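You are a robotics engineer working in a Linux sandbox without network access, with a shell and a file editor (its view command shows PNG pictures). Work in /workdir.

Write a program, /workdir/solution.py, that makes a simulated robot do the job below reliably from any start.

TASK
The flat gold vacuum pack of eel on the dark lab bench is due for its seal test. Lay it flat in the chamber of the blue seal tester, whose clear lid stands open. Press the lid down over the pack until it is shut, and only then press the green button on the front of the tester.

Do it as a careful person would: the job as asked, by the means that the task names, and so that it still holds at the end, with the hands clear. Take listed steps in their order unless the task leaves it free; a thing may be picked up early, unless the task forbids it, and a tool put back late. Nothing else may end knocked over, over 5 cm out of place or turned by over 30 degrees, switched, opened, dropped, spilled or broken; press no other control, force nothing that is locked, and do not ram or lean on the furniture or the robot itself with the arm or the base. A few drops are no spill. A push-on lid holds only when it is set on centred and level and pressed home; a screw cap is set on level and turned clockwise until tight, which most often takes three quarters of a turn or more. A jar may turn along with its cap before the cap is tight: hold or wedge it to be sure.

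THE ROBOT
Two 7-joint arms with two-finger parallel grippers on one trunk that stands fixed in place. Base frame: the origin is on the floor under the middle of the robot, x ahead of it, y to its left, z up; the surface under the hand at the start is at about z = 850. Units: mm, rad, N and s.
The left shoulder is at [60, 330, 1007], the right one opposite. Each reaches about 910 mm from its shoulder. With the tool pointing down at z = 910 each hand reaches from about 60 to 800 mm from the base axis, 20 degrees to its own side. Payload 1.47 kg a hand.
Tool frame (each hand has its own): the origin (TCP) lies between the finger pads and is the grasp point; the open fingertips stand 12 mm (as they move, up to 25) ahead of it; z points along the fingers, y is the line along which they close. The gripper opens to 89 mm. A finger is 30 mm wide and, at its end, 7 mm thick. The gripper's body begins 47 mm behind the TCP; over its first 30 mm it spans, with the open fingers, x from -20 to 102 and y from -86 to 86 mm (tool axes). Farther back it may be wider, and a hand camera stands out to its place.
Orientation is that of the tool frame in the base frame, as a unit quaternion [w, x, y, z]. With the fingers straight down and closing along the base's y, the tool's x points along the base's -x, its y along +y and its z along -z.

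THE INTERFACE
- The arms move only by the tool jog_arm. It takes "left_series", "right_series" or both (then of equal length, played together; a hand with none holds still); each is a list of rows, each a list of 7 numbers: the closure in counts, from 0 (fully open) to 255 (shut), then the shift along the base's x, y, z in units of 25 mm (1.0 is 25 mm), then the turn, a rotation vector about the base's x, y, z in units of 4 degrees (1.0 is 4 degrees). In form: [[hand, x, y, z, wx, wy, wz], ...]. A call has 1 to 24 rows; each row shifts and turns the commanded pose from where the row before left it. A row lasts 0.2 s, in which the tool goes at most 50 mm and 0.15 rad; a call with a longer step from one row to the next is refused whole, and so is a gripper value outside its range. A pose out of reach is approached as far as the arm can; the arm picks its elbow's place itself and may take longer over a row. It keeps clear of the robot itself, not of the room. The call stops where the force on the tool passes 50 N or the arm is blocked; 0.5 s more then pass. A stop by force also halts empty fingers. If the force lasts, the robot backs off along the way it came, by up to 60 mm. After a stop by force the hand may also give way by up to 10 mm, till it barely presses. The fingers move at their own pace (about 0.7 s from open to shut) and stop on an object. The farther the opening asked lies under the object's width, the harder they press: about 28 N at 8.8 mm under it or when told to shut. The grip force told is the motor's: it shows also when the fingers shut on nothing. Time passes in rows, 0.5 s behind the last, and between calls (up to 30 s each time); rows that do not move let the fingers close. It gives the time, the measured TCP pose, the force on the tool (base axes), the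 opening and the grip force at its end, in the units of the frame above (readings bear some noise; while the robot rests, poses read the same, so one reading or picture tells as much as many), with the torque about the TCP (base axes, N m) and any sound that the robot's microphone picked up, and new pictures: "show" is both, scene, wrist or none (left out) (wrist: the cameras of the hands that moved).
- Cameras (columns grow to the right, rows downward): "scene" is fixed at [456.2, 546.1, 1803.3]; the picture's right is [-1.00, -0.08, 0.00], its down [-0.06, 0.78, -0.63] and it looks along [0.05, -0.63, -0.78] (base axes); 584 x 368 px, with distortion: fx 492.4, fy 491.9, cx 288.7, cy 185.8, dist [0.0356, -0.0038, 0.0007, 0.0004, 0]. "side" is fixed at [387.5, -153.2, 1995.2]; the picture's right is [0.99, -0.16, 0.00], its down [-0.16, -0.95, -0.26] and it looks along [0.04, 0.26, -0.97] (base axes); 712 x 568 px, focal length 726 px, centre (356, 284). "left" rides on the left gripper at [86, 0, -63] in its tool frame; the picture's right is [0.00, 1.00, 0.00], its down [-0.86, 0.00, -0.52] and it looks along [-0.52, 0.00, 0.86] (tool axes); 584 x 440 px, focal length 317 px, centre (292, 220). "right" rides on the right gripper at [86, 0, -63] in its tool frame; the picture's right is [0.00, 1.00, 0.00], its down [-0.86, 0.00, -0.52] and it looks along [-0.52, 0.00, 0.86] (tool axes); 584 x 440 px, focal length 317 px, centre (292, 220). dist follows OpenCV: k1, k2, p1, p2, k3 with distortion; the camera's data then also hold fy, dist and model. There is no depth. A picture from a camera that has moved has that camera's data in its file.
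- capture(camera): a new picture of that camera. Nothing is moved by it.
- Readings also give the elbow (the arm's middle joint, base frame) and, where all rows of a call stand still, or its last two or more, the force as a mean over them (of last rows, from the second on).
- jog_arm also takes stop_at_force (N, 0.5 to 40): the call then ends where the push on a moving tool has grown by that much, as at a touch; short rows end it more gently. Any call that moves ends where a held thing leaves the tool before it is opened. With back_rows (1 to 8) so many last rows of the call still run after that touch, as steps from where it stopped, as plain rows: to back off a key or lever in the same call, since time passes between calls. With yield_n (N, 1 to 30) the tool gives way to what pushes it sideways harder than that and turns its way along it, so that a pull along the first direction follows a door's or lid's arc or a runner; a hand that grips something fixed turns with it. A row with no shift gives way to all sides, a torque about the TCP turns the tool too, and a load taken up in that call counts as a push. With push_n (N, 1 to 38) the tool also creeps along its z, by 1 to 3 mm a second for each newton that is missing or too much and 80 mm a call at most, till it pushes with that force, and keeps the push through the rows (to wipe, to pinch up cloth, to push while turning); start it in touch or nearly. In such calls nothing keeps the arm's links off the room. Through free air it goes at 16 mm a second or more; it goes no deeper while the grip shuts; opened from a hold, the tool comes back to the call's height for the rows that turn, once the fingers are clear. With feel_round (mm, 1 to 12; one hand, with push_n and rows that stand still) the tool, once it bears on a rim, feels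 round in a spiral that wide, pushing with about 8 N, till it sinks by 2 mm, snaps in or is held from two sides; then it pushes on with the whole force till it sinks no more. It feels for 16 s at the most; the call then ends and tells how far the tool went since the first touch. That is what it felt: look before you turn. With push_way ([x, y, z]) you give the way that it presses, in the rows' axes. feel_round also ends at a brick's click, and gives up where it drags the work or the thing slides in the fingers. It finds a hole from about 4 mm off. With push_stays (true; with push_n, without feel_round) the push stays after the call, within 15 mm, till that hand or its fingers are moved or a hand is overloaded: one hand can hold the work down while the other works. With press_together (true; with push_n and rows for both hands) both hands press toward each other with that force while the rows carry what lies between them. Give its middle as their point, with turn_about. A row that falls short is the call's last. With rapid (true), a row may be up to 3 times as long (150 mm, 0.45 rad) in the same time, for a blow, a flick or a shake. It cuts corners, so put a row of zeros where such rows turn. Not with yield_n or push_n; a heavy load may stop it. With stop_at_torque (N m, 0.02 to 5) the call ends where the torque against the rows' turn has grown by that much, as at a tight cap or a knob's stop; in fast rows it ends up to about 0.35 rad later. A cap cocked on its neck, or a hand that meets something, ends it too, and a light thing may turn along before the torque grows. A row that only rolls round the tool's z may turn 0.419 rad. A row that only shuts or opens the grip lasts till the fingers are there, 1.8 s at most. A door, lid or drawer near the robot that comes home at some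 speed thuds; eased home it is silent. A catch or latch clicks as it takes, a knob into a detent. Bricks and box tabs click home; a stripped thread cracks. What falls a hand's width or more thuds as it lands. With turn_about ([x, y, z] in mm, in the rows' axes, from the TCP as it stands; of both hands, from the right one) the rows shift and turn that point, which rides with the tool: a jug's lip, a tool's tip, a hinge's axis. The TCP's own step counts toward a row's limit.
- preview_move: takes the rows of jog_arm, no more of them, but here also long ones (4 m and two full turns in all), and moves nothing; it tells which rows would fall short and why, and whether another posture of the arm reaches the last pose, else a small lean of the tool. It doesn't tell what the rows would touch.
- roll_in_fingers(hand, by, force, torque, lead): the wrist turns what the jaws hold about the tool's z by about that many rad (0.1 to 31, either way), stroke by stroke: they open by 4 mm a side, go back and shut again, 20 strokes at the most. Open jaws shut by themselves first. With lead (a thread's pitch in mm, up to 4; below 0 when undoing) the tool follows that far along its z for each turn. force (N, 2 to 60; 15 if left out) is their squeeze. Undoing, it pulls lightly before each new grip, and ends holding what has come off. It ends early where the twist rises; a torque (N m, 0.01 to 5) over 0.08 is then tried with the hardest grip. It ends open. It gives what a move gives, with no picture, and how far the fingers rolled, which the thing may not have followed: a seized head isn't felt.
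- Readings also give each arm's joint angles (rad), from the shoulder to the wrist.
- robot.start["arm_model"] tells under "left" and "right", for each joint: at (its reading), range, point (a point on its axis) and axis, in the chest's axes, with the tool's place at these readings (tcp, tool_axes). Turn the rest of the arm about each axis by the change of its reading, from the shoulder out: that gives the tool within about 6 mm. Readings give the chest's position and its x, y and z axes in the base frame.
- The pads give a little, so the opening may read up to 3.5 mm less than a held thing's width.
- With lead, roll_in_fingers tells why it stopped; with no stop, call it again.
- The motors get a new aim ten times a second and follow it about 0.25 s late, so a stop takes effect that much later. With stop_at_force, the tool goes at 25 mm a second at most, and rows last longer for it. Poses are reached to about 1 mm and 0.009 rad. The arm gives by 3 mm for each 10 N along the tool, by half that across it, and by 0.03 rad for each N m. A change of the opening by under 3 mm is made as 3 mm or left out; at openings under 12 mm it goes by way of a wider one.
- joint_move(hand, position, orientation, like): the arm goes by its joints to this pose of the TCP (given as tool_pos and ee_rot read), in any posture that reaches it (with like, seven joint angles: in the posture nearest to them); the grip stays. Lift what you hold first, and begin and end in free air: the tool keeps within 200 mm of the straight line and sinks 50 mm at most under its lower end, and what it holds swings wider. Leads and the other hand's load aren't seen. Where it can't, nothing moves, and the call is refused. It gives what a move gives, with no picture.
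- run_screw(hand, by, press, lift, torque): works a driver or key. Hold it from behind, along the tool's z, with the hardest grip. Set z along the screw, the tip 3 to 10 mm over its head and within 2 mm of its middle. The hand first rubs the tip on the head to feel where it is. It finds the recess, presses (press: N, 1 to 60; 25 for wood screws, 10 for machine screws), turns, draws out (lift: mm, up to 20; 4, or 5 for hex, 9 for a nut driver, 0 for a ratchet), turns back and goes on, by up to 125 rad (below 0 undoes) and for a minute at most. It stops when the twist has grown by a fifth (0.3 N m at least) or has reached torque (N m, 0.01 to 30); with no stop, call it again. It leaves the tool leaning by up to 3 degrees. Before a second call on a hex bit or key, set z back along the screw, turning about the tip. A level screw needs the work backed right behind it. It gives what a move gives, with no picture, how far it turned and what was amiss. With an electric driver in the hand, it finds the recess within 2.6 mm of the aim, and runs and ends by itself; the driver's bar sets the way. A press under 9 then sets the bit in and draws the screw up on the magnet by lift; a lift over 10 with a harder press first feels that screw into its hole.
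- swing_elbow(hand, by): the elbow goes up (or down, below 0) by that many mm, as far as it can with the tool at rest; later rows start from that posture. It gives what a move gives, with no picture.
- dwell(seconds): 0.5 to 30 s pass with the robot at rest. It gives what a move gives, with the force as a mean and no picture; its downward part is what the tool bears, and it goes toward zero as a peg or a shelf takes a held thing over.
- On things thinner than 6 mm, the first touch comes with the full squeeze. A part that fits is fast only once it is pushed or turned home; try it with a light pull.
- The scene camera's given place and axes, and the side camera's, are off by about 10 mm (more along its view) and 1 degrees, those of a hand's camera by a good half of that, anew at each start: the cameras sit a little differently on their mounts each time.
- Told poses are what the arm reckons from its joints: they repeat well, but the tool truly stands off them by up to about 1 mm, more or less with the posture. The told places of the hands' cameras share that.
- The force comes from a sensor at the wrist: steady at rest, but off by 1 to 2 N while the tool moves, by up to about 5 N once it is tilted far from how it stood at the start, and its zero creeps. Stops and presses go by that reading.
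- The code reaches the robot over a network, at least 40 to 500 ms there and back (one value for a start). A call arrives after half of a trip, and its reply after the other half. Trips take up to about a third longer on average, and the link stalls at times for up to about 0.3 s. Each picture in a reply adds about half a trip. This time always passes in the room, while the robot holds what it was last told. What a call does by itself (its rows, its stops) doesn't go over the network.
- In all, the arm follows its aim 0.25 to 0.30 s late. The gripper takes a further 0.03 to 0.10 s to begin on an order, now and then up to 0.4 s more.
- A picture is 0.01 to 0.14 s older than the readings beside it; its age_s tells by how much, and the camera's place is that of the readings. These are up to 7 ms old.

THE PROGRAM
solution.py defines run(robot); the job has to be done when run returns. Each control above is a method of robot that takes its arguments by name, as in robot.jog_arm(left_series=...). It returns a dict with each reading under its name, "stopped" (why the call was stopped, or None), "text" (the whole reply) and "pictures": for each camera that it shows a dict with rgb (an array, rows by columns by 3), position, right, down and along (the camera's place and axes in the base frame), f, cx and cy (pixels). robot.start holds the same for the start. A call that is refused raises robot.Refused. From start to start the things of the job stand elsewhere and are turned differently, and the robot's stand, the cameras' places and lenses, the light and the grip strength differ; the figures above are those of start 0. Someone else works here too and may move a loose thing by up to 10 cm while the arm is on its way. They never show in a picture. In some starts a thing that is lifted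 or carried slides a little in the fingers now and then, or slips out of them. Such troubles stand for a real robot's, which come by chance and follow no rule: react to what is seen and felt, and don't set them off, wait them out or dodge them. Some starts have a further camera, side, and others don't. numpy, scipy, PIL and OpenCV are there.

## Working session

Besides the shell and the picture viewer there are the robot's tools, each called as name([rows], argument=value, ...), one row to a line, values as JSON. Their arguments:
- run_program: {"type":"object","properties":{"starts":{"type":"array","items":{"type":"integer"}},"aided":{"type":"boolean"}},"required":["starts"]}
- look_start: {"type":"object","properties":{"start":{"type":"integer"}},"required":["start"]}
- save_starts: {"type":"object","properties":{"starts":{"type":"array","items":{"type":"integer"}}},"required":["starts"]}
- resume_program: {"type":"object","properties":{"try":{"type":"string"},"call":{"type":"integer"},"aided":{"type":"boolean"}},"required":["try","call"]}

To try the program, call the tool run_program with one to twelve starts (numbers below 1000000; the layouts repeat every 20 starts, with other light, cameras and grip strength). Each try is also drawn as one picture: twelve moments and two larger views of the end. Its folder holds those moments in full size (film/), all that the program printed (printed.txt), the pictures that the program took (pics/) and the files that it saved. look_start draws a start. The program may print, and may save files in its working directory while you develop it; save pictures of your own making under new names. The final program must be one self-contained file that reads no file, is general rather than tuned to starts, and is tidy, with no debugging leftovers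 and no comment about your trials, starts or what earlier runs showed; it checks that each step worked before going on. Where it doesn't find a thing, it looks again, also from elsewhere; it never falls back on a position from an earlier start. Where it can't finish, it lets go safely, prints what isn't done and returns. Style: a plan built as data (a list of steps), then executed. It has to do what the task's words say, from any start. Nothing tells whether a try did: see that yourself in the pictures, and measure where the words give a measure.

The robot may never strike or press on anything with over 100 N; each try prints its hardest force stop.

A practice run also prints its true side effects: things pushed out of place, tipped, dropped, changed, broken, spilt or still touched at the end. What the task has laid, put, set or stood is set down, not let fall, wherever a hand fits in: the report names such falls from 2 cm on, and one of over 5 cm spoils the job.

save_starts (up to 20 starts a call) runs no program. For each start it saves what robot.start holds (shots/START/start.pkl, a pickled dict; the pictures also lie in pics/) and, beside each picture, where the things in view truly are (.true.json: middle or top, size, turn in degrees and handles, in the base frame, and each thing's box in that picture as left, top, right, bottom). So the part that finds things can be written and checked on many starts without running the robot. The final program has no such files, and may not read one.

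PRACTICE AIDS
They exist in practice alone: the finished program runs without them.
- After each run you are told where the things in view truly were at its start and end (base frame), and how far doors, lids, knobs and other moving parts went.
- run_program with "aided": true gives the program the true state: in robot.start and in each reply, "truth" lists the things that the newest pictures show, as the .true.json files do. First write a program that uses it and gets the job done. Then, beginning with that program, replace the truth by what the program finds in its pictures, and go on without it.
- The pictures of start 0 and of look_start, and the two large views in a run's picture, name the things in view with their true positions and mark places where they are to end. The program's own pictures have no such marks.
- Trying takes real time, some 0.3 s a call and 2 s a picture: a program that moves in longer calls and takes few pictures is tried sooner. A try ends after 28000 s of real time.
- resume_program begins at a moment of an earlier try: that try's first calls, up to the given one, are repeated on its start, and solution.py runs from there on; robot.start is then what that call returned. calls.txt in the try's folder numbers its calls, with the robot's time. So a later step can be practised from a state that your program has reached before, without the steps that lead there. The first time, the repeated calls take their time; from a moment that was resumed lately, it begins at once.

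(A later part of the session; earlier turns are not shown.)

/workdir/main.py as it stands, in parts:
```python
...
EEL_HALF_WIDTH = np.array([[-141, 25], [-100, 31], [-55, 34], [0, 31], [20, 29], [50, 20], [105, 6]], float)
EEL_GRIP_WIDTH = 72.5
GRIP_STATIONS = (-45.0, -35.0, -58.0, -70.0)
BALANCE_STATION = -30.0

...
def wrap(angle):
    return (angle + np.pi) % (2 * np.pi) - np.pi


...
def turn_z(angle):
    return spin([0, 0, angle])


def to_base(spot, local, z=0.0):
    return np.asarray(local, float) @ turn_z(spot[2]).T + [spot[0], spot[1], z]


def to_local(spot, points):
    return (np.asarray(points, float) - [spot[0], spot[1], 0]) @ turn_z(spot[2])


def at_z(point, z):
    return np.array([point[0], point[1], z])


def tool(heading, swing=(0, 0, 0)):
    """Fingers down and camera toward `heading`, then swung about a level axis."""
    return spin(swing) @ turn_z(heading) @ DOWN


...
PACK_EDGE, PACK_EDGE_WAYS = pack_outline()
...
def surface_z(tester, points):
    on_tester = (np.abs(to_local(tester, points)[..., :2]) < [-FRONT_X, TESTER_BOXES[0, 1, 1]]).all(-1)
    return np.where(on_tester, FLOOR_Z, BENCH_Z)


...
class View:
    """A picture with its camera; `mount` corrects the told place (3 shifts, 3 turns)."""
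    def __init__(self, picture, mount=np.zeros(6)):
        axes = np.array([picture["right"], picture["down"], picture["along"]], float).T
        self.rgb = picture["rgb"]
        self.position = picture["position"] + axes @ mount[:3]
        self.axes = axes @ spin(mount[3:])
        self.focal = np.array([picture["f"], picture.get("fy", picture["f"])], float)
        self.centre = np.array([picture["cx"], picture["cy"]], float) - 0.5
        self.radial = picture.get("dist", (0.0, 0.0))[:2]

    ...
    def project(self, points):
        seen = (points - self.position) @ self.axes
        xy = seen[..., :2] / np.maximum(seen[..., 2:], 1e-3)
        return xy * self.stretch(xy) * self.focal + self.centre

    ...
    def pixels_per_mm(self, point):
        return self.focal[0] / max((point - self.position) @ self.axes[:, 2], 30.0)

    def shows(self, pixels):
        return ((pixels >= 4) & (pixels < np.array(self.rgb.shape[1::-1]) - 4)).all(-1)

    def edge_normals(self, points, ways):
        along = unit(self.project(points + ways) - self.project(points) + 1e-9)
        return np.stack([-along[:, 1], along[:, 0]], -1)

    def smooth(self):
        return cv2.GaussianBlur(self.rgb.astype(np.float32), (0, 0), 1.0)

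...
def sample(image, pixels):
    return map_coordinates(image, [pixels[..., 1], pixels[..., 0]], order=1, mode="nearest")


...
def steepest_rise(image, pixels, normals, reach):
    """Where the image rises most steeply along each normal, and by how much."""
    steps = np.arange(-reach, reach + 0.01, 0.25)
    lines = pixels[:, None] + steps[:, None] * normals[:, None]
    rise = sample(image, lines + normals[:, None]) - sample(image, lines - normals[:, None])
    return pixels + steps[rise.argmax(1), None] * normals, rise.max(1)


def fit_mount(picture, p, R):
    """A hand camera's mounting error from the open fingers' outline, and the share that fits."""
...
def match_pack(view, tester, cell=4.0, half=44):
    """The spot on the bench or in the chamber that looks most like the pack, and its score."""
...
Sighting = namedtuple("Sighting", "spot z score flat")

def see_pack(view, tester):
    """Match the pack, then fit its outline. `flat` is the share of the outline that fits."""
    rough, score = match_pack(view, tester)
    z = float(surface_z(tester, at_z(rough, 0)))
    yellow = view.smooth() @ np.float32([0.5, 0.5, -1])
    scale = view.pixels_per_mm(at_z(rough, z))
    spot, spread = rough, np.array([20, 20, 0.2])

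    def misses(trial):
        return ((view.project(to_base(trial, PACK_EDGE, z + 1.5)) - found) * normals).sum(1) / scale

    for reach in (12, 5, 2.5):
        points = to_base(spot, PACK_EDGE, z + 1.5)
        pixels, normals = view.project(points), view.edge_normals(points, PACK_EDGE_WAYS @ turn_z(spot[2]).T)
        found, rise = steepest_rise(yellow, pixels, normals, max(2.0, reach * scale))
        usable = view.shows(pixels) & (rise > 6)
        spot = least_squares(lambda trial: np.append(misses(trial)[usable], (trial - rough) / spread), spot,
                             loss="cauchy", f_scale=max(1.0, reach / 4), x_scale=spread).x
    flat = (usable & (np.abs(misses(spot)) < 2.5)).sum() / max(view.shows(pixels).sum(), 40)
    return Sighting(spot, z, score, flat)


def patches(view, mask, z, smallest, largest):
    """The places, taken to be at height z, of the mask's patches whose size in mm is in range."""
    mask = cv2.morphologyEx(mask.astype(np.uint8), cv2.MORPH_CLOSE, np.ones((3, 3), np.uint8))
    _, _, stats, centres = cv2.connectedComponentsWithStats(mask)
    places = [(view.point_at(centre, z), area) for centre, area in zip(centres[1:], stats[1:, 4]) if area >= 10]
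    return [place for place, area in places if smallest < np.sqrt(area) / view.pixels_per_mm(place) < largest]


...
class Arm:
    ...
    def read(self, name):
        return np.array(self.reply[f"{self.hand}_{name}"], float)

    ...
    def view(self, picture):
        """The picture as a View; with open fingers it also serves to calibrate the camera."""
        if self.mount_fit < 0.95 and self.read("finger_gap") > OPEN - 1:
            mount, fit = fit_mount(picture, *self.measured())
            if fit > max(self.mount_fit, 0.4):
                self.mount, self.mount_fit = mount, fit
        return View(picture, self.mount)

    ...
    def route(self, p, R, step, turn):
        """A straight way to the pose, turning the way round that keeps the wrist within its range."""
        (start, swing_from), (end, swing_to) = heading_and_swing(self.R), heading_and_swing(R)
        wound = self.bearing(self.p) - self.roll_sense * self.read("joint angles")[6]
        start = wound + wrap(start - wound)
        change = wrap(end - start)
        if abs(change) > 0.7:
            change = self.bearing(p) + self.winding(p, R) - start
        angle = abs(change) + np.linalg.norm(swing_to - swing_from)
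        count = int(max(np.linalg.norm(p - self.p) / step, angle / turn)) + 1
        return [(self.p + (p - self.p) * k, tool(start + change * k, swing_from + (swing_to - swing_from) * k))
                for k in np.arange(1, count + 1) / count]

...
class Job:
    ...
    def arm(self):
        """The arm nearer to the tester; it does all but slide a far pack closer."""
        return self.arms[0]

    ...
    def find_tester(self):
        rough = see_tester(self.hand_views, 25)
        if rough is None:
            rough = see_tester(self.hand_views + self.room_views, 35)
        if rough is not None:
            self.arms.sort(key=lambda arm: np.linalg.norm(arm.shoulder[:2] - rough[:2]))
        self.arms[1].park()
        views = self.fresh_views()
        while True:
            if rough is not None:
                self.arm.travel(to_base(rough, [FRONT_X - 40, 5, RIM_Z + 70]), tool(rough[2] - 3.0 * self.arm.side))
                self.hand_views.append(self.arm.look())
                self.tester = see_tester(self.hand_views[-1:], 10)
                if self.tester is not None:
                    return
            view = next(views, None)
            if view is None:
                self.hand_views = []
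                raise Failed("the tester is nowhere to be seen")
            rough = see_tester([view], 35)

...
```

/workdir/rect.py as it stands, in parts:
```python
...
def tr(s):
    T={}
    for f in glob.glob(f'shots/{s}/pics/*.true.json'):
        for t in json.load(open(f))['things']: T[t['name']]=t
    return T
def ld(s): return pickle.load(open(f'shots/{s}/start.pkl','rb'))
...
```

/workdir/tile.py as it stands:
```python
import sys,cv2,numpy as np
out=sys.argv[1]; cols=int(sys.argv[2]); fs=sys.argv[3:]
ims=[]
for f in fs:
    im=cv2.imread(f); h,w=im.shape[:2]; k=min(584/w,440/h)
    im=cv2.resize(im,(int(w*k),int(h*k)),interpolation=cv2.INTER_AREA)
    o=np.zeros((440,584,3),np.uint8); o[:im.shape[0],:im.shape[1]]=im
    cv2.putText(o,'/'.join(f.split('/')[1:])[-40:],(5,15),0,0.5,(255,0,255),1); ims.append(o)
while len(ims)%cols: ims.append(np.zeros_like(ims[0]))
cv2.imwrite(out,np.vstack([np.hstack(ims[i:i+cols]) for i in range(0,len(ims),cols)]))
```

run_program(starts=[0], aided=true)

```text
start 0: the program ran to its end; ended at 176 s after 159 calls; force stops 0; side effects: none; picture: runs/010_start0/film.png
truly, at the start (base frame, mm): vacuum-packed eel middle [330.0, -48.0, 858.0], turned 63.0 degrees; seal tester chamber top [590.0, 150.0, 972.0], turned -90.0 degrees; seal tester lid middle [719.0, 150.0, 1165.0], turned to 96.0 degrees (shut 0.0, open 96.0); seal tester test button middle [432.0, 10.0, 925.0], slid to -0.0 (shut 0.0, open 4.0); seal tester power switch middle [429.0, 300.0, 915.0], turned to 90.0 degrees (shut 0.0, open 90.0)
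truly, at the end (base frame, mm): vacuum-packed eel middle [330.0, -48.0, 858.0], turned 63.0 degrees; seal tester chamber top [590.0, 150.0, 972.0], turned -90.0 degrees; seal tester lid middle [719.0, 150.0, 1165.0], turned to 96.0 degrees (shut 0.0, open 96.0); seal tester test button middle [432.0, 10.0, 925.0], slid to -0.0 (shut 0.0, open 4.0); north lab bench sixth unit top drawer middle [479.0, -150.0, 703.0], slid to 0.0 (shut 0.0, open 432.0); seal tester power switch middle [429.0, 300.0, 915.0], turned to 90.0 degrees (shut 0.0, open 90.0)
truly, parts that move: seal tester lid turns from 0 (shut) to 96 (open) degrees: 96 at the start, 96 to 96 on the way, 96 at the end; seal tester test button slides from 0 (shut) to 4 (open) mm: -0 at the start, -0 to -0 on the way, -0 at the end; seal tester power switch turns from 0 (shut) to 90 (open) degrees: 90 at the start, 90 to 90 on the way, 90 at the end; north lab bench sixth unit top drawer slides from 0 (shut) to 432 (open) mm: 0 at the start, 0 to 0 on the way, 0 at the end
 -0.3] g 88.7 0.1 q [-0.1  0.2  1.4  1.7 -0.2  1.4 -0.8] e [ 148  291 1289]  
  > see_pack [329.6 -47. ] 63 z850 score 0.77 flat 0.96 err [-0.4  1.   0. ] true [330.0, -48.0, 858.0] tilt 0 cpu0.4
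  #144 l n4 t160 [308.3 -87.3 916.8] F [-0.8 -0.2  0.2] g 88.7 0.1 q [-0.1  0.3  1.3  2.1 -0.3  1.  -0.8] e [ 171  295 1281]  
  > see_pack [319.3 -67.5] 63 z850 score 0.59 flat 0.97 err [-10.7 -19.5  -0. ] true [330.0, -48.0, 858.0] tilt 0 cpu0.3
  #146 l n4 t162 [ 308.6  -87.1 1067.9] F [-0.1  0.2  0.1] g 88.7 0.1 q [-0.4  0.1  1.5  1.7 -0.1  1.4 -0.9] e [ 121  297 1296]  
  #147 l n1 t163 [ 298.3 -107.9 1068.3] F [-0.2  0.  -0.4] g 88.7 0.1 q [-0.1  0.2  1.4  1.7 -0.2  1.4 -0.8] e [ 148  290 1289]  
  > see_pack [329.6 -46.9] 63 z850 score 0.77 flat 0.96 err [-0.4  1.1  0. ] true [330.0, -48.0, 858.0] tilt 0 cpu0.3
  #149 l n4 t165 [308.9 -86.9 916.6] F [ 0.1 -0.1  0. ] g 88.7 0.1 q [-0.2  0.3  1.3  2.1 -0.4  1.  -0.7] e [ 173  297 1280]  
  > see_pack [319.4 -67.4] 63 z850 score 0.59 flat 0.94 err [-10.6 -19.4  -0.1] true [330.0, -48.0, 858.0] tilt 0 cpu0.4
  #151 l n4 t168 [ 309.5  -87.1 1068.1] F [0.5 0.  0.1] g 88.7 0.0 q [-0.3  0.2  1.5  1.7 -0.2  1.4 -0.9] e [ 125  298 1296]  
  #152 l n1 t168 [ 298.4 -106.9 1068.4] F [-0.2 -0.1 -0.1] g 88.7 0.1 q [-0.1  0.2  1.4  1.7 -0.2  1.4 -0.8] e [ 148  291 1289]  
  > see_pack [329.6 -47.3] 63 z850 score 0.77 flat 0.97 err [-0.4  0.7  0. ] true [330.0, -48.0, 858.0] tilt 0 cpu0.4
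  #154 l n4 t171 [309.5 -87.2 916.5] F [0.  0.2 0. ] g 88.7 0.0 q [-0.1  0.3  1.3  2.1 -0.3  1.  -0.7] e [ 171  295 1281]  
  > see_pack [319.4 -67. ] 63 z850 score 0.58 flat 0.94 err [-10.6 -19.   -0.1] true [330.0, -48.0, 858.0] tilt 0 cpu0.3
could not get over the pack: the pack does not stay where the hand can take it
  #156 l n2 t172 [309.1 -87.5 916.6] F [-0.1 -0.1  0. ] g 88.7 0.1 q [-0.1  0.3  1.3  2.1 -0.3  1.  -0.7] e [ 171  295 1281]  
  #157 l n4 t174 [ 309.1  -87.1 1067.9] F [-0.1  0.1 -0.2] g 88.7 0.1 q [-0.3  0.1  1.5  1.7 -0.1  1.4 -0.9] e [ 123  297 1296]  
  #158 r n2 t175 [ 199.6 -350.7 1257. ] F [0.  0.1 0.1] g 88.7 0.1 q [-0.1 -0.8 -0.   1.8 -0.   2.2  1.4] e [-114 -309 1248]  
  #159 r n1 t176 [ 199.6 -350.7 1257. ] F [0.  0.  0.1] g 88.7 0.0 q [-0.1 -0.8 -0.   1.8 -0.   2.2  1.4] e [-114 -309 1248]  
NOT DONE: find the pack; get over the pack; pick the pack up; lay the pack in the chamber; check that the pack lies flat; take the lid's handle; lower the lid; press the lid shut; press the green button; clear the hands
```

```bash
cd /workdir && head -30 runs/010*/printed.txt; ls runs/010*/pics | head -20; python3 tile.py v/t.png 2 $(ls runs/010*/pics/*left.png | head -4)
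```

```text
  > fit_mount (array([-4.5,  3.3,  0. ]), array([-0.3,  0.2, -0.1]), 0.86) cpu0.4
  > fit_mount (array([  5.2,   3.2, -12.9]), array([-0.2,  0. ,  1. ]), 0.61) cpu0.2
  > see_tester (array([591.2, 152.5]), 0.42) cpu0.0
  #1 r n12 t4 [ 199.9 -350.4 1256.7] F [ 0.4 -0.1 -0.3] g 88.7 0.1 q [-0.1 -0.8 -0.   1.8  0.   2.2  1.4] e [-114 -306 1247]  
  #2 l n6 t6 [ 400.4  157.1 1092.3] F [ 0.1 -0.1 -0.2] g 88.7 0.1 q [-1.3 -1.1  0.9  1.9  0.8  1.9  3. ] e [  24   85 1173]  
  > fit_mount (array([-3.7,  3.3, -0.2]), array([-0.2, -0. ,  0.2]), 1.0) cpu0.3
  > see_tester (array([592.3, 148.1]), -1.02) cpu0.0
done: find the tester
  > see_pack [332.8 -47.6] 64 z850 score 0.46 flat 0.96 err [2.8 0.4 0.6] true [330.0, -48.0, 858.0] tilt 0 cpu0.3
  > see_pack [338.1 -38.3] 62 z850 score 0.81 flat 0.89 err [ 8.1  9.7 -1.5] true [330.0, -48.0, 858.0] tilt 0 cpu0.3
  > see_pack [330.1 -48. ] 63 z850 score 0.46 flat 0.95 err [0.1 0.  0. ] true [330.0, -48.0, 858.0] tilt 0 cpu0.3
done: find the pack
  #4 l n24 t14 [ 347.5   12.6 1077.6] F [0.  0.  0.3] g 88.7 0.1 q [-0.6 -0.5  1.1  1.9  0.4  1.5  0.4] e [ -17  226 1275]  
  #5 l n15 t18 [ 314.6  -78.  1068.8] F [-0.2  0.1 -0.1] g 88.7 0.0 q [-0.2  0.   1.2  1.7 -0.   1.4 -1. ] e [  94  287 1300]  
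  > see_pack [329.8 -47.2] 63 z850 score 0.74 flat 0.96 err [-0.2  0.8 -0. ] true [330.0, -48.0, 858.0] tilt 0 cpu0.3
  #7 l n4 t20 [307.  -87.1 916.7] F [ 0.1 -0.1  0.2] g 88.7 0.1 q [-0.1  0.3  1.2  2.1 -0.3  1.  -0.8] e [ 157  290 1285]  
  > see_pack [319.4 -67.5] 63 z850 score 0.59 flat 0.97 err [-10.6 -19.5  -0. ] true [330.0, -48.0, 858.0] tilt 0 cpu0.3
  #9 l n4 t22 [ 307.9  -87.  1068.3] F [ 0.6  0.3 -0.2] g 88.7 0.1 q [-0.2  0.1  1.3  1.7 -0.1  1.4 -1. ] e [ 102  287 1299]  
  #10 l n1 t23 [ 297.6 -108.1 1068.3] F [ 0.  -0.2  0. ] g 88.7 0.1 q [-0.1  0.2  1.3  1.7 -0.2  1.4 -0.8] e [ 134  285 1292]  
  > see_pack [329.6 -47.1] 63 z850 score 0.77 flat 0.97 err [-0.4  0.9  0. ] true [330.0, -48.0, 858.0] tilt 0 cpu0.3
  #12 l n4 t25 [307.6 -86.9 917.1] F [0.  0.3 0.1] g 88.7 0.0 q [-0.1  0.3  1.2  2.1 -0.3  1.  -0.8] e [ 159  290 1285]  
  > see_pack [319.1 -67.6] 63 z850 score 0.58 flat 0.97 err [-10.9 -19.6  -0.1] true [330.0, -48.0, 858.0] tilt 0 cpu0.3
  #14 l n4 t27 [ 308.3  -87.1 1067.9] F [-0.1  0.2 -0.2] g 88.7 0.0 q [-0.2  0.1  1.3  1.7 -0.1  1.4 -1. ] e [ 104  288 1298]  
  #15 l n1 t28 [ 297.3 -107.9 1068. ] F [-0.2  0.1  0.1] g 88.7 0.0 q [-0.1  0.2  1.3  1.7 -0.2  1.4 -0.8] e [ 140  288 1291]  
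  > see_pack [329.7 -47.2] 63 z850 score 0.77 flat 0.97 err [-0.3  0.8  0. ] true [330.0, -48.0, 858.0] tilt 0 cpu0.3
  #17 l n4 t30 [307.8 -87.7 917.3] F [-0.7 -0.4  0. ] g 88.7 0.1 q [-0.1  0.3  1.2  2.1 -0.3  1.  -0.8] e [ 162  291 1284]  
  > see_pack [319.7 -67.3] 63 z850 score 0.59 flat 0.96 err [-10.3 -19.3  -0. ] true [330.0, -48.0, 858.0] tilt 0 cpu0.3
  #19 l n4 t32 [ 308.2  -87.3 1068.5] F [ 0.5  0.6 -0.7] g 88.7 0.1 q [-0.3  0.1  1.4  1.7 -0.1  1.4 -0.9] e [ 109  291 1298]  
  #20 l n1 t33 [ 298.  -107.4 1068.6] F [0.2 0.2 0.1] g 88.7 0.1 q [-0.1  0.2  1.3  1.7 -0.2  1.4 -0.8] e [ 140  289 1291]  
  > see_pack [329.8 -47. ] 63 z850 score 0.76 flat 0.96 err [-0.2  1.   0. ] true [330.0, -48.0, 858.0] tilt 0 cpu0.3
000_left.json
000_left.png
000_right.json
000_right.png
000_scene.json
000_scene.png
000_side.json
000_side.png
004_left.json
004_left.png
008_left.json
008_left.png
011_left.json
011_left.png
014_left.json
014_left.png
017_left.json
017_left.png
020_left.json
020_left.png
```

View /workdir/v/t.png

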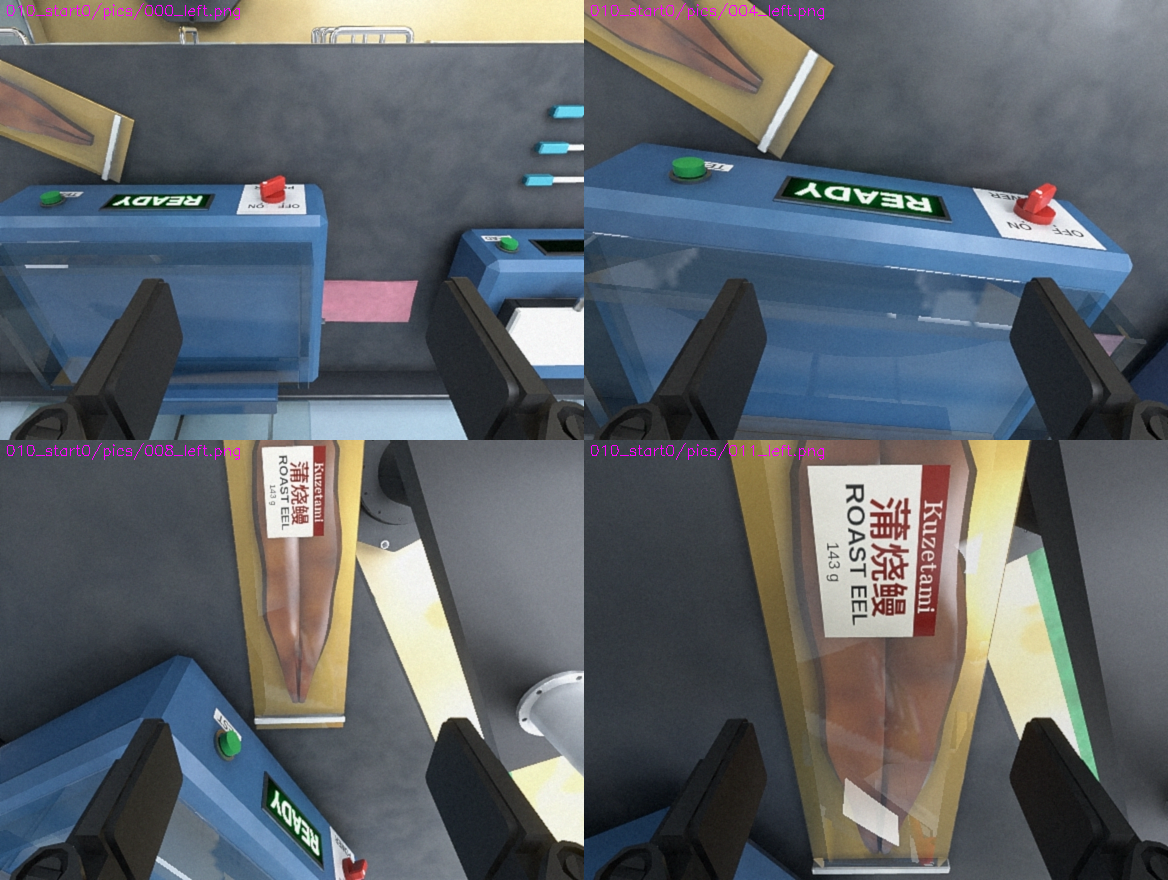

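```bash
cd /workdir && cat runs/010*/pics/011_left.json; cat rect.py | head -30; cat > dbg.py <<'E'
import json,numpy as np,cv2,main
from main import *
np.set_printoptions(precision=2,suppress=True,linewidth=200)
def pic(path):
    j=json.load(open(path.replace('.png','.json')))
    j['rgb']=cv2.imread(path)[...,::-1].copy()
    for k in ('position','right','down','along'): j[k]=np.array(j[k],float)
    return j
def top(view,spot,z,half=(190,80),s=3):
    ss,tt=np.meshgrid(np.arange(-half[0],half[0],1/s),np.arange(half[1],-half[1],-1/s))
    P=to_base(spot,np.stack([ss,tt,0*ss],-1),z)
    px=view.project(P).astype(np.float32)
    im=cv2.remap(view.rgb,px[...,0],px[...,1],cv2.INTER_LINEAR)[...,::-1].copy()
    for k in range(-150,151,50):
        x=int((k+half[0])*s); cv2.line(im,(x,0),(x,25),(0,255,0),1); cv2.putText(im,str(k),(x,38),0,0.4,(0,255,0))
    return im
E
python3 - <<'E'
from dbg import *
m=np.r_[-3.7,3.3,-0.2,np.radians([-0.2,0,0.2])]
T=np.array([590,150,0.]); S=np.array([330,-48,np.radians(63)])
ims=[]
for n in ('008','011'):
    v=View(pic('runs/010_start0/pics/%s_left.png'%n),m)
    print(match_pack(v,T))
    ims.append(top(v,S,858))
cv2.imwrite('v/t.png',np.vstack(ims))
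E
```

```text
{"position": [267.8, -163.8, 979.7], "right": [-0.8884, 0.4592, 0.0001], "down": [0.3942, 0.7627, 0.5126], "along": [0.2353, 0.4555, -0.8585], "f": 317.0, "cx": 292.0, "cy": 220.0, "age_s": 0.046}import pickle,json,glob,numpy as np,cv2
from lib import *
def tr(s):
    T={}
    for f in glob.glob(f'shots/{s}/pics/*.true.json'):
        for t in json.load(open(f))['things']: T[t['name']]=t
    return T
def ld(s): return pickle.load(open(f'shots/{s}/start.pkl','rb'))
def proj(c,P):
    d=P-c['position']; z=d@c['along']; return np.stack([c['cx']+c['f']*(d@c['right'])/z,c['cy']+c['f']*(d@c['down'])/z],-1)
if __name__=='__main__':
    rows=[]
    for s,h in [(1,'right'),(21,'right'),(6,'right'),(2,'left'),(7,'right'),(11,'left')]:
        c=ld(s)['pictures'][h]; e=tr(s)['vacuum-packed eel']; R=rot('z',e['yaw'])
        X,Y=np.meshgrid(np.arange(-175,175,.5),np.arange(70,-70,-.5))
        P=np.stack([X,Y,0*X+2],-1)@R.T+e['centre']
        uv=proj(c,P).astype(np.float32); im=cv2.remap(c['rgb'],uv[...,0],uv[...,1],cv2.INTER_CUBIC)
        for x in range(-150,151,50): cv2.line(im,(2*(x+175),0),(2*(x+175),12),(0,255,0)); cv2.line(im,(2*(x+175),135),(2*(x+175),145),(0,255,0))
        rows.append(im)
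    cv2.imwrite('v/t.png',np.vstack([np.hstack(rows[i:i+2]) for i in (0,2,4)])[...,::-1])
(array([328.  , -48.  ,   1.05]), 0.7392410039901733)
(array([324.  , -56.  ,   1.13]), 0.5855204463005066)
```

View /workdir/v/t.png

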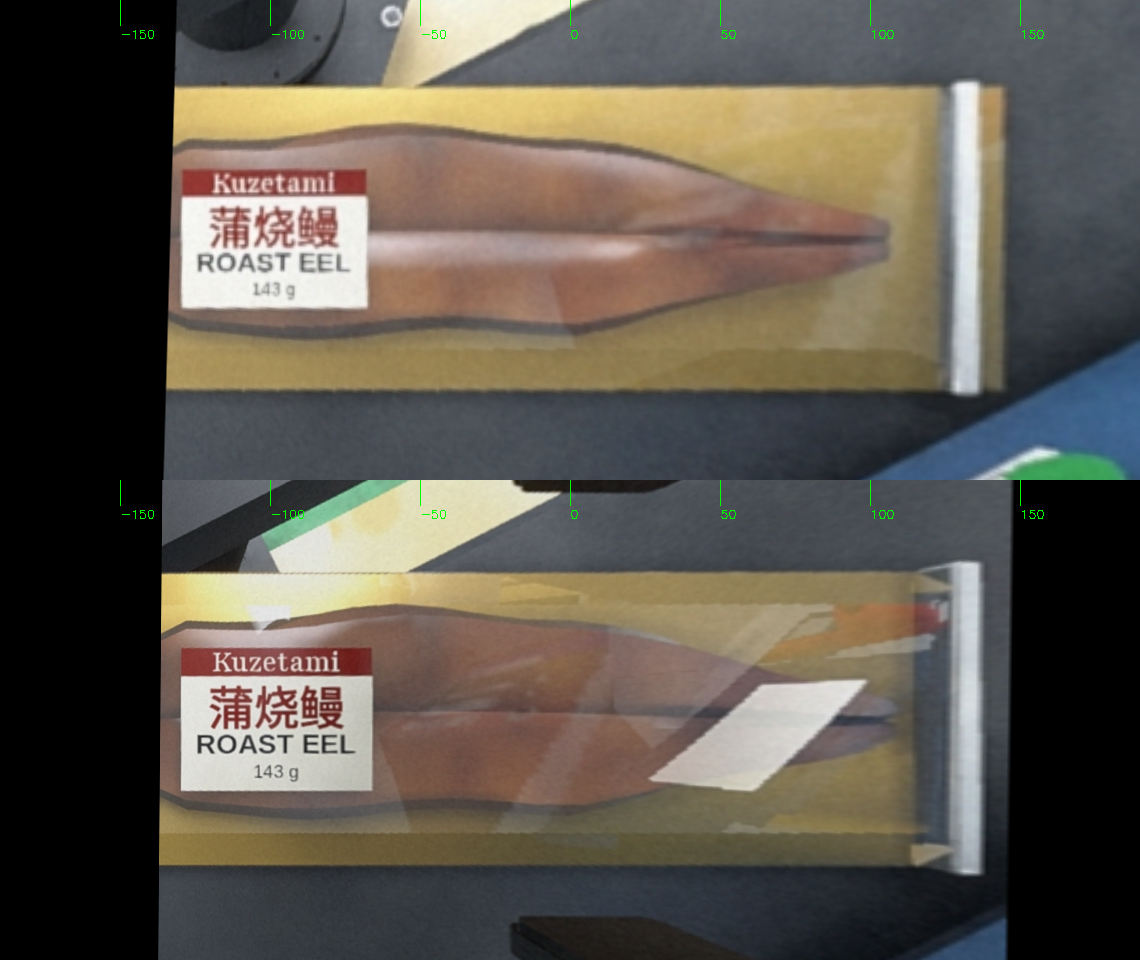

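```bash
cd /workdir && python3 - <<'E'
s=open('main.py').read()
s=s.replace('''EEL_GRIP_WIDTH = 72.5
''','''EEL_GRIP_WIDTH = 72.5
LABEL_ENDS, LABEL_HEIGHT = (-129.5, -69.0), 14.5
''')
a=s.index('def see_pack('); b=s.index('def patches(')
s=s[:a]+'''def fit_sides(view, rough, z):
    """The spot whose long edges fit the picture best, and the share of them that fits."""
    sides = PACK_EDGE_WAYS[:, 0] != 0
    yellow = view.smooth() @ np.float32([0.5, 0.5, -1])
    scale = view.pixels_per_mm(at_z(rough, z))
    spot, spread = rough, np.array([20, 20, 0.2])

    def project(trial):
        return view.project(to_base(trial, PACK_EDGE[sides], z + 1.5))

    def misses(trial):
        return ((project(trial) - found) * normals).sum(1) / scale

    for reach in (12, 5, 2.5):
        pixels = project(spot)
        normals = view.edge_normals(to_base(spot, PACK_EDGE[sides], z + 1.5), PACK_EDGE_WAYS[sides] @ turn_z(spot[2]).T)
        found, rise = steepest_rise(yellow, pixels, normals, max(2.0, reach * scale))
        clear = view.shows(pixels) & (rise > 6)
        spot = least_squares(lambda trial: np.append(misses(trial)[clear], (trial - rough) / spread), spot,
                             loss="cauchy", f_scale=max(1.0, reach / 4), x_scale=spread).x
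    return spot, (clear & (np.abs(misses(spot)) < 2.5)).sum() / max(view.shows(pixels).sum(), 40)


def fit_label(view, spot, z):
    """The spot, shifted along the pack so that the white label's ends fit the picture."""
    white = view.smooth()[..., 2]
    shifts, across = np.meshgrid(np.arange(-45, 45.1, 0.5), np.linspace(-19, 11, 9), indexing="ij")
    width = max(1.5, 1.5 / view.pixels_per_mm(at_z(spot, z)))
    contrast = 0
    for end, inward in zip(LABEL_ENDS, (width, -width)):
        inside, outside = (view.project(to_base(spot, np.stack([end + shifts + step, across, 0 * across], -1), z + LABEL_HEIGHT))
                           for step in (inward, -inward))
        contrast += np.median((sample(white, inside) - sample(white, outside)) * view.shows(outside), axis=1)
    shift = shifts[contrast.argmax(), 0] if contrast.max() > 25 else 0.0
    return np.append(to_base(spot, [shift, 0, 0])[:2], spot[2])


def see_pack(view, tester):
    """Where the pack lies. `flat` is the share of its long edges that fit a pack lying flat there."""
    rough, score = match_pack(view, tester)
    z = float(surface_z(tester, at_z(rough, 0)))
    spot, flat = fit_sides(view, rough, z)
    return Sighting(fit_label(view, spot, z), z, score, flat)


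'''+s[b:]
open('main.py','w').write(s)
E
cat > t_pack2.py <<'E'
from dbg import *
from rect import ld,tr
import sys
from multiprocessing import Pool
def one(s):
    st=ld(s); T=tr(s); e=T['vacuum-packed eel']; c=T['seal tester chamber']
    c=c.get('top') or c.get('centre'); tester=np.array([c[0],c[1],0.])
    out=[]
    for h,p in st['pictures'].items():
        m=np.zeros(6)
        if h in('left','right'):
            m,f=fit_mount(p,np.array(st[h+'_tool_pos']),Rotation.from_quat(np.roll(st[h+'_ee_rot'],-1)).as_matrix())
        o=see_pack(View(p,m),tester)
        S=np.r_[e['centre'][:2],np.radians(e['yaw'])]
        if o.score>0.3: out.append('%s %.2f/%.2f %s'%(h,o.score,o.flat,np.round(np.r_[to_local(S,at_z(o.spot,0))[:2],np.degrees(wrap(o.spot[2]-S[2]))])))
    return '%d '%s+' | '.join(out)
if __name__=='__main__':
    for r in Pool(4).map(one,range(40)): print(r)
E
python3 - <<'E'
from dbg import *
m=np.r_[-3.7,3.3,-0.2,np.radians([-0.2,0,0.2])]
T=np.array([590,150,0.]); S=np.array([330,-48,np.radians(63)])
for n in ('004','008','011'):
    v=View(pic('runs/010_start0/pics/%s_left.png'%n),m)
    print(see_pack(v,T))
E
nproc; python3 t_pack2.py
```

```text
Sighting(spot=array([331.88, -43.94,   1.1 ]), z=850.0, score=0.4589935541152954, flat=np.float64(0.9302325581395349))
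Sighting(spot=array([329.61, -47.14,   1.1 ]), z=850.0, score=0.7392410039901733, flat=np.float64(0.9574468085106383))
Sighting(spot=array([329.44, -47.57,   1.1 ]), z=850.0, score=0.5855204463005066, flat=np.float64(0.967391304347826))
2
0 scene 0.77/0.96 [-7.  9.  0.] | right 0.81/0.98 [13. -3. -1.] | left 0.46/0.94 [ 5. -2.  1.] | side 0.83/1.00 [ 7. -1.  1.]
1 scene 0.79/0.89 [-11.  -1.  -0.] | right 0.78/0.86 [2. 4. 0.] | side 0.86/0.98 [-13.   2.   1.]
2 scene 0.73/0.93 [ 14. -15.  -1.] | left 0.76/0.96 [-0.  5. -0.] | side 0.82/0.96 [15.  4. -1.]
3 scene 0.53/0.82 [-25.  -5.  -1.] | right 0.78/0.98 [-1. -1. -0.] | side 0.85/0.98 [ 7. 13. -1.]
4 scene 0.73/0.57 [-25.   3.  -1.] | right 0.84/0.97 [-2. -1. -0.] | side 0.93/0.97 [-1.  9. -0.]
5 scene 0.65/0.88 [12. 16.  1.] | right 0.83/0.95 [-3.  0.  0.] | side 0.84/0.85 [-3.  6. -0.]
6 scene 0.83/0.95 [-3. -1.  0.] | right 0.79/0.98 [-1. -3.  0.] | left 0.45/0.96 [ 5. -8.  1.] | side 0.82/0.92 [-6. -8. -0.]
7 scene 0.50/0.59 [-31.  32.  -2.] | right 0.84/0.99 [ 0. -2.  1.] | side 0.89/0.98 [-15.  -6.   1.]
8 scene 0.55/0.79 [ -4. -22.   1.] | right 0.75/0.98 [-4. -0.  0.] | left 0.62/0.92 [ 7.  2. -0.] | side 0.83/0.95 [ -3. -11.   0.]
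9 scene 0.69/0.99 [22. 23. -1.] | right 0.58/0.90 [ 0. -0.  1.] | left 0.63/0.92 [ 7. -6.  0.] | side 0.80/0.92 [ 1. -1. -0.]
10 scene 0.70/0.91 [ 27. -16.  -1.] | left 0.49/0.79 [-28.   2.   0.] | side 0.84/0.98 [-1. -2.  1.]
11 scene 0.76/0.97 [13.  6.  0.] | left 0.76/0.97 [ 1.  5. -0.] | side 0.86/0.92 [ 1. 17.  0.]
12 scene 0.69/0.68 [ 8. -3.  0.] | right 0.83/0.98 [-5.  5.  0.] | left 0.36/0.72 [ -72.    2. -179.] | side 0.79/0.88 [-4.  6.  0.]
13 scene 0.77/0.97 [ 1. -3.  0.] | right 0.83/0.97 [-2.  3.  0.] | side 0.89/0.98 [ 4. -4.  0.]
14 scene 0.53/0.86 [-12.  -7.  -0.] | right 0.73/0.99 [-2.  5. -0.] | left 0.38/0.67 [-72.   2.  -1.] | side 0.89/0.99 [ 1. -3. -1.]
15 scene 0.67/0.89 [ 21. -11.   1.] | right 0.79/0.96 [ 3. -3.  0.] | side 0.80/0.86 [  2. -19.   1.]
16 scene 0.72/1.00 [-27.  -1.  -1.] | right 0.72/0.97 [-7.  1. -1.] | side 0.79/0.96 [ 2.  3. -0.]
17 scene 0.58/0.71 [-5. 11.  1.] | right 0.81/0.98 [2. 2. 0.] | side 0.75/0.96 [-0. -1.  0.]
18 scene 0.69/0.90 [ 32. -19.   1.] | right 0.85/0.98 [-5.  1.  0.] | left 0.34/0.56 [ -79.   -2. -179.] | side 0.79/0.88 [-4.  4. -0.]
19 scene 0.78/0.99 [21. -8. -0.] | left 0.85/0.96 [ 1.  1. -0.] | side 0.89/0.99 [ 4. -6. -1.]
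20 scene 0.56/0.92 [-15.  13.   0.] | right 0.69/0.98 [ 3. -6.  1.] | left 0.49/0.93 [10. -1.  0.] | side 0.74/0.99 [-4.  3. -1.]
21 scene 0.73/0.86 [-12.  30.   0.] | right 0.75/0.93 [-0.  3.  0.] | side 0.77/0.76 [2. 1. 0.]
22 scene 0.66/0.84 [17. 15.  0.] | left 0.73/0.97 [ 2. -2. -1.] | side 0.78/0.96 [-10.  -0.  -0.]
23 scene 0.63/0.64 [ 1.  2. -2.] | right 0.83/0.98 [ 4. -1. -1.] | side 0.85/0.98 [ 2. -4. -1.]
24 scene 0.46/0.58 [-51.  16. 179.] | right 0.80/0.97 [ 3.  0. -0.] | side 0.92/0.97 [-2. -2.  0.]
25 scene 0.75/0.98 [  4. -16.   0.] | right 0.74/0.93 [ 2. -2.  0.] | side 0.84/0.94 [  2. -14.  -1.]
26 scene 0.80/0.99 [ 5. 12.  1.] | right 0.75/0.98 [-3. -2.  1.] | left 0.38/0.96 [11. -2.  0.] | side 0.64/1.00 [ -2. -11.   0.]
27 scene 0.72/0.96 [-1. 22.  0.] | right 0.86/0.99 [-3.  1.  0.] | side 0.80/0.96 [-15.  11.   0.]
28 scene 0.62/0.75 [15. -2.  1.] | right 0.71/1.00 [-1. -1.  0.] | left 0.63/0.92 [ 7. -7.  0.] | side 0.75/0.99 [-15.   2.   0.]
29 scene 0.85/0.96 [-4. -1. -1.] | right 0.48/0.90 [-1. -1.  0.] | side 0.71/0.97 [-3. -5.  0.]
30 scene 0.56/0.51 [-6. -2.  2.] | left 0.71/0.96 [-4.  5.  1.] | side 0.84/0.98 [-15. -10.   1.]
31 scene 0.76/0.89 [-5. -3.  1.] | left 0.75/0.95 [ 3.  3. -0.] | side 0.85/0.94 [-9.  1. -0.]
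32 scene 0.79/0.97 [-17. -12.  -0.] | right 0.84/0.98 [-4.  5.  0.] | left 0.38/0.65 [ -86.    2. -180.] | side 0.82/0.94 [-1. -2. -0.]
33 scene 0.76/0.98 [-14.  -2.   0.] | right 0.82/0.99 [ 1.  2. -0.] | side 0.91/0.99 [-13. -14.  -0.]
34 scene 0.71/0.85 [-8. -1.  0.] | right 0.75/0.98 [-2.  3. -0.] | left 0.39/0.72 [-15.   4.  -0.] | side 0.83/0.92 [ 1. -7. -0.]
35 scene 0.43/0.62 [ 9. 31.  0.] | right 0.65/0.96 [ 1. -1.  1.] | side 0.83/0.98 [-10.  12.   0.]
36 scene 0.60/0.84 [-3. -3. -1.] | right 0.71/0.97 [ 0.  1. -0.] | side 0.78/0.96 [-7.  7. -0.]
37 scene 0.31/0.68 [-13.  31.   1.] | right 0.84/0.98 [6. 2. 1.] | side 0.82/0.98 [ 14. -11.   0.]
38 scene 0.84/0.97 [-37.  37.  -0.] | right 0.87/0.99 [-3.  3.  0.] | left 0.32/0.61 [ -81.   -1. -180.] | side 0.83/0.80 [ -4. -11.  -0.]
39 scene 0.72/0.73 [15.  5. -2.] | left 0.84/0.99 [-1.  4.  0.] | side 0.85/0.98 [-13.   0.  -0.]
```

```bash
cd /workdir && python3 - <<'E'
s=open('main.py').read()
s=s.replace("        if abs(change) > 0.7:\n","        if abs(change) > 0.1:\n")
s=s.replace("tool(rough[2] - 3.0 * self.arm.side)","tool(rough[2] - 2.85 * self.arm.side)")
open('main.py','w').write(s)
E
grep -n "def fit_label\|abs(change) > 0.1\|2.85" main.py
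```

```text
318:def fit_label(view, spot, z):
462:        if abs(change) > 0.1:
577:                self.arm.travel(to_base(rough, [FRONT_X - 40, 5, RIM_Z + 70]), tool(rough[2] - 2.85 * self.arm.side))
```

run_program(starts=[0], aided=true)

```text
start 0: the program ran to its end; ended at 110 s after 54 calls; force stops 0; side effects: none; picture: runs/011_start0/film.png
truly, at the start (base frame, mm): vacuum-packed eel middle [330.0, -48.0, 858.0], turned 63.0 degrees; seal tester chamber top [590.0, 150.0, 972.0], turned -90.0 degrees; seal tester lid middle [719.0, 150.0, 1165.0], turned to 96.0 degrees (shut 0.0, open 96.0); seal tester test button middle [432.0, 10.0, 925.0], slid to -0.0 (shut 0.0, open 4.0); seal tester power switch middle [429.0, 300.0, 915.0], turned to 90.0 degrees (shut 0.0, open 90.0)
truly, at the end (base frame, mm): vacuum-packed eel middle [587.0, 149.0, 980.0], turned 89.0 degrees; seal tester chamber top [590.0, 150.0, 972.0], turned -90.0 degrees; seal tester lid middle [590.0, 150.0, 1031.0], turned to -0.0 degrees (shut 0.0, open 96.0); seal tester test button middle [432.0, 10.0, 925.0], slid to -0.0 (shut 0.0, open 4.0); seal tester power switch middle [429.0, 300.0, 915.0], turned to 90.0 degrees (shut 0.0, open 90.0)
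truly, parts that move: seal tester lid turns from 0 (shut) to 96 (open) degrees: 96 at the start, -0 to 96 on the way, -0 at the end; seal tester test button slides from 0 (shut) to 4 (open) mm: -0 at the start, -0 to 3.6 on the way, -0 at the end; seal tester power switch turns from 0 (shut) to 90 (open) degrees: 90 at the start, 90 to 90 on the way, 90 at the end; north lab bench sixth unit top drawer slides from 0 (shut) to 432 (open) mm: 0 at the start, 0 to 0 on the way, 0 at the end; north lab bench fifth unit top drawer slides from 0 (shut) to 432 (open) mm: 0 at the start, 0 to 0 on the way, 0 at the end
3] g 11.5 27.1 q [-0.2 -0.4  0.5  1.9  0.1  1.2 -1.3] e [ -10  292 1294]  
  #35 l n5 t70 [ 447.7  161.8 1122.2] F [ 0.2 -4.6  0.5] g 11.5 26.8 q [-0.2 -0.3  0.5  1.9  0.1  1.4 -1.3] e [  14  298 1299]  
  #36 l n5 t72 [ 436.7  162.2 1052.8] F [-0.7 -3.3  0.3] g 11.5 27.1 q [-0.1 -0.3  0.5  2.   0.1  1.3 -1.3] e [  30  301 1302]  
  #37 l n17 f10 t76 [ 436.5  162.1 1034.5] F [-0.7 -2.3 -0.1] g 11.5 26.6 q [-0.1 -0.3  0.5  2.1  0.1  1.3 -1.3] e [  31  301 1302]  TOUCH
  #38 l n2 t78 [ 436.1  164.  1032.8] F [0.  0.1 0.2] g 27.3 0.1 q [-0.1 -0.3  0.5  2.1  0.1  1.3 -1.3] e [  33  301 1302]  
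  #39 l n5 t80 [ 436.1  164.2 1093. ] F [-0.1  0.1  0.1] g 27.3 0.2 q [-0.1 -0.3  0.5  1.9  0.1  1.5 -1.3] e [  35  302 1302]  
done: lower the lid
  #40 l n5 t81 [ 483.3  165.5 1098.3] F [ 0.1 -0.5  0.2] g 0.0 21.2 q [-0.1 -0.1  0.5  1.7  0.   1.5 -1.2] e [  84  309 1303]  
  #41 l n24 f15 t87 [ 482.9  165.5 1064.4] F [0.1 0.1 0.4] g 0.0 21.5 q [-0.1 -0.1  0.5  1.9  0.   1.4 -1.2] e [  79  308 1303]  TOUCH
  #42 l n1 t88 [ 483.   163.3 1078.7] F [0.  0.  0.3] g 0.0 21.5 q [-0.1 -0.1  0.5  1.8  0.   1.4 -1.2] e [  81  308 1303]  
  #43 l n12 f3 t90 [ 483.   163.3 1064.4] F [-0.2  0.   0.3] g 0.0 21.0 q [-0.1 -0.1  0.5  1.9  0.   1.4 -1.2] e [  80  308 1303]  TOUCH
  #44 l n1 t91 [ 482.3  162.4 1099.1] F [-0.5 -0.1  0. ] g 0.0 20.5 q [-0.1 -0.1  0.5  1.8  0.   1.5 -1.2] e [  83  309 1303]  
done: press the lid shut
  #45 l n12 t94 [ 360.5   72.2 1111.6] F [-0.2  0.1 -0.1] g 0.0 20.6 q [-0.2 -0.4  0.7  1.9  0.3  1.5  0.5] e [  -5  282 1293]  
  #46 l n8 t97 [335.9  71.9 969.2] F [ 0.  -0.1  0.9] g 0.0 21.0 q [ 0.  -1.2  1.3  2.9  0.5  0.3  0.8] e [-208  285 1128]  
  #48 l n5 t99 [379.8   9.2 923.8] F [-0.3  0.   1.2] g 0.0 21.3 q [-0.4 -1.1  1.6  2.7  0.5  0.1  0.9] e [-159  184 1146]  
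  #49 l n23 f8 t103 [403.    9.3 923.9] F [-2.6  0.3  0.9] g 0.0 22.1 q [-0.5 -1.   1.6  2.7  0.5  0.   0.9] e [-138  164 1156] click TOUCH
  #50 l n2 t104 [375.3  11.1 925.3] F [0.  0.3 0.9] g 0.0 21.7 q [-0.4 -1.1  1.6  2.7  0.5  0.1  0.9] e [-164  190 1144]  
  #51 l n5 t105 [335.7  73.1 969.8] F [-0.6  0.   1.1] g 0.0 21.3 q [ 0.  -1.2  1.3  2.9  0.5  0.3  0.9] e [-207  287 1130]  
done: press the green button
  #53 l n3 t107 [ 335.7   72.2 1067.3] F [-0.4  0.1  0.8] g 88.7 0.0 q [ 0.  -1.3  1.   2.8  0.3  0.5  0.7] e [-212  295 1122]  
  #54 l n8 t109 [ 331.6  253.1 1202.3] F [-0.3  0.4  0. ] g 88.7 0.1 q [-0.1 -0.6  0.2  1.8  0.1  1.8  0.1] e [ -49  313 1284]  
done: clear the hands
```

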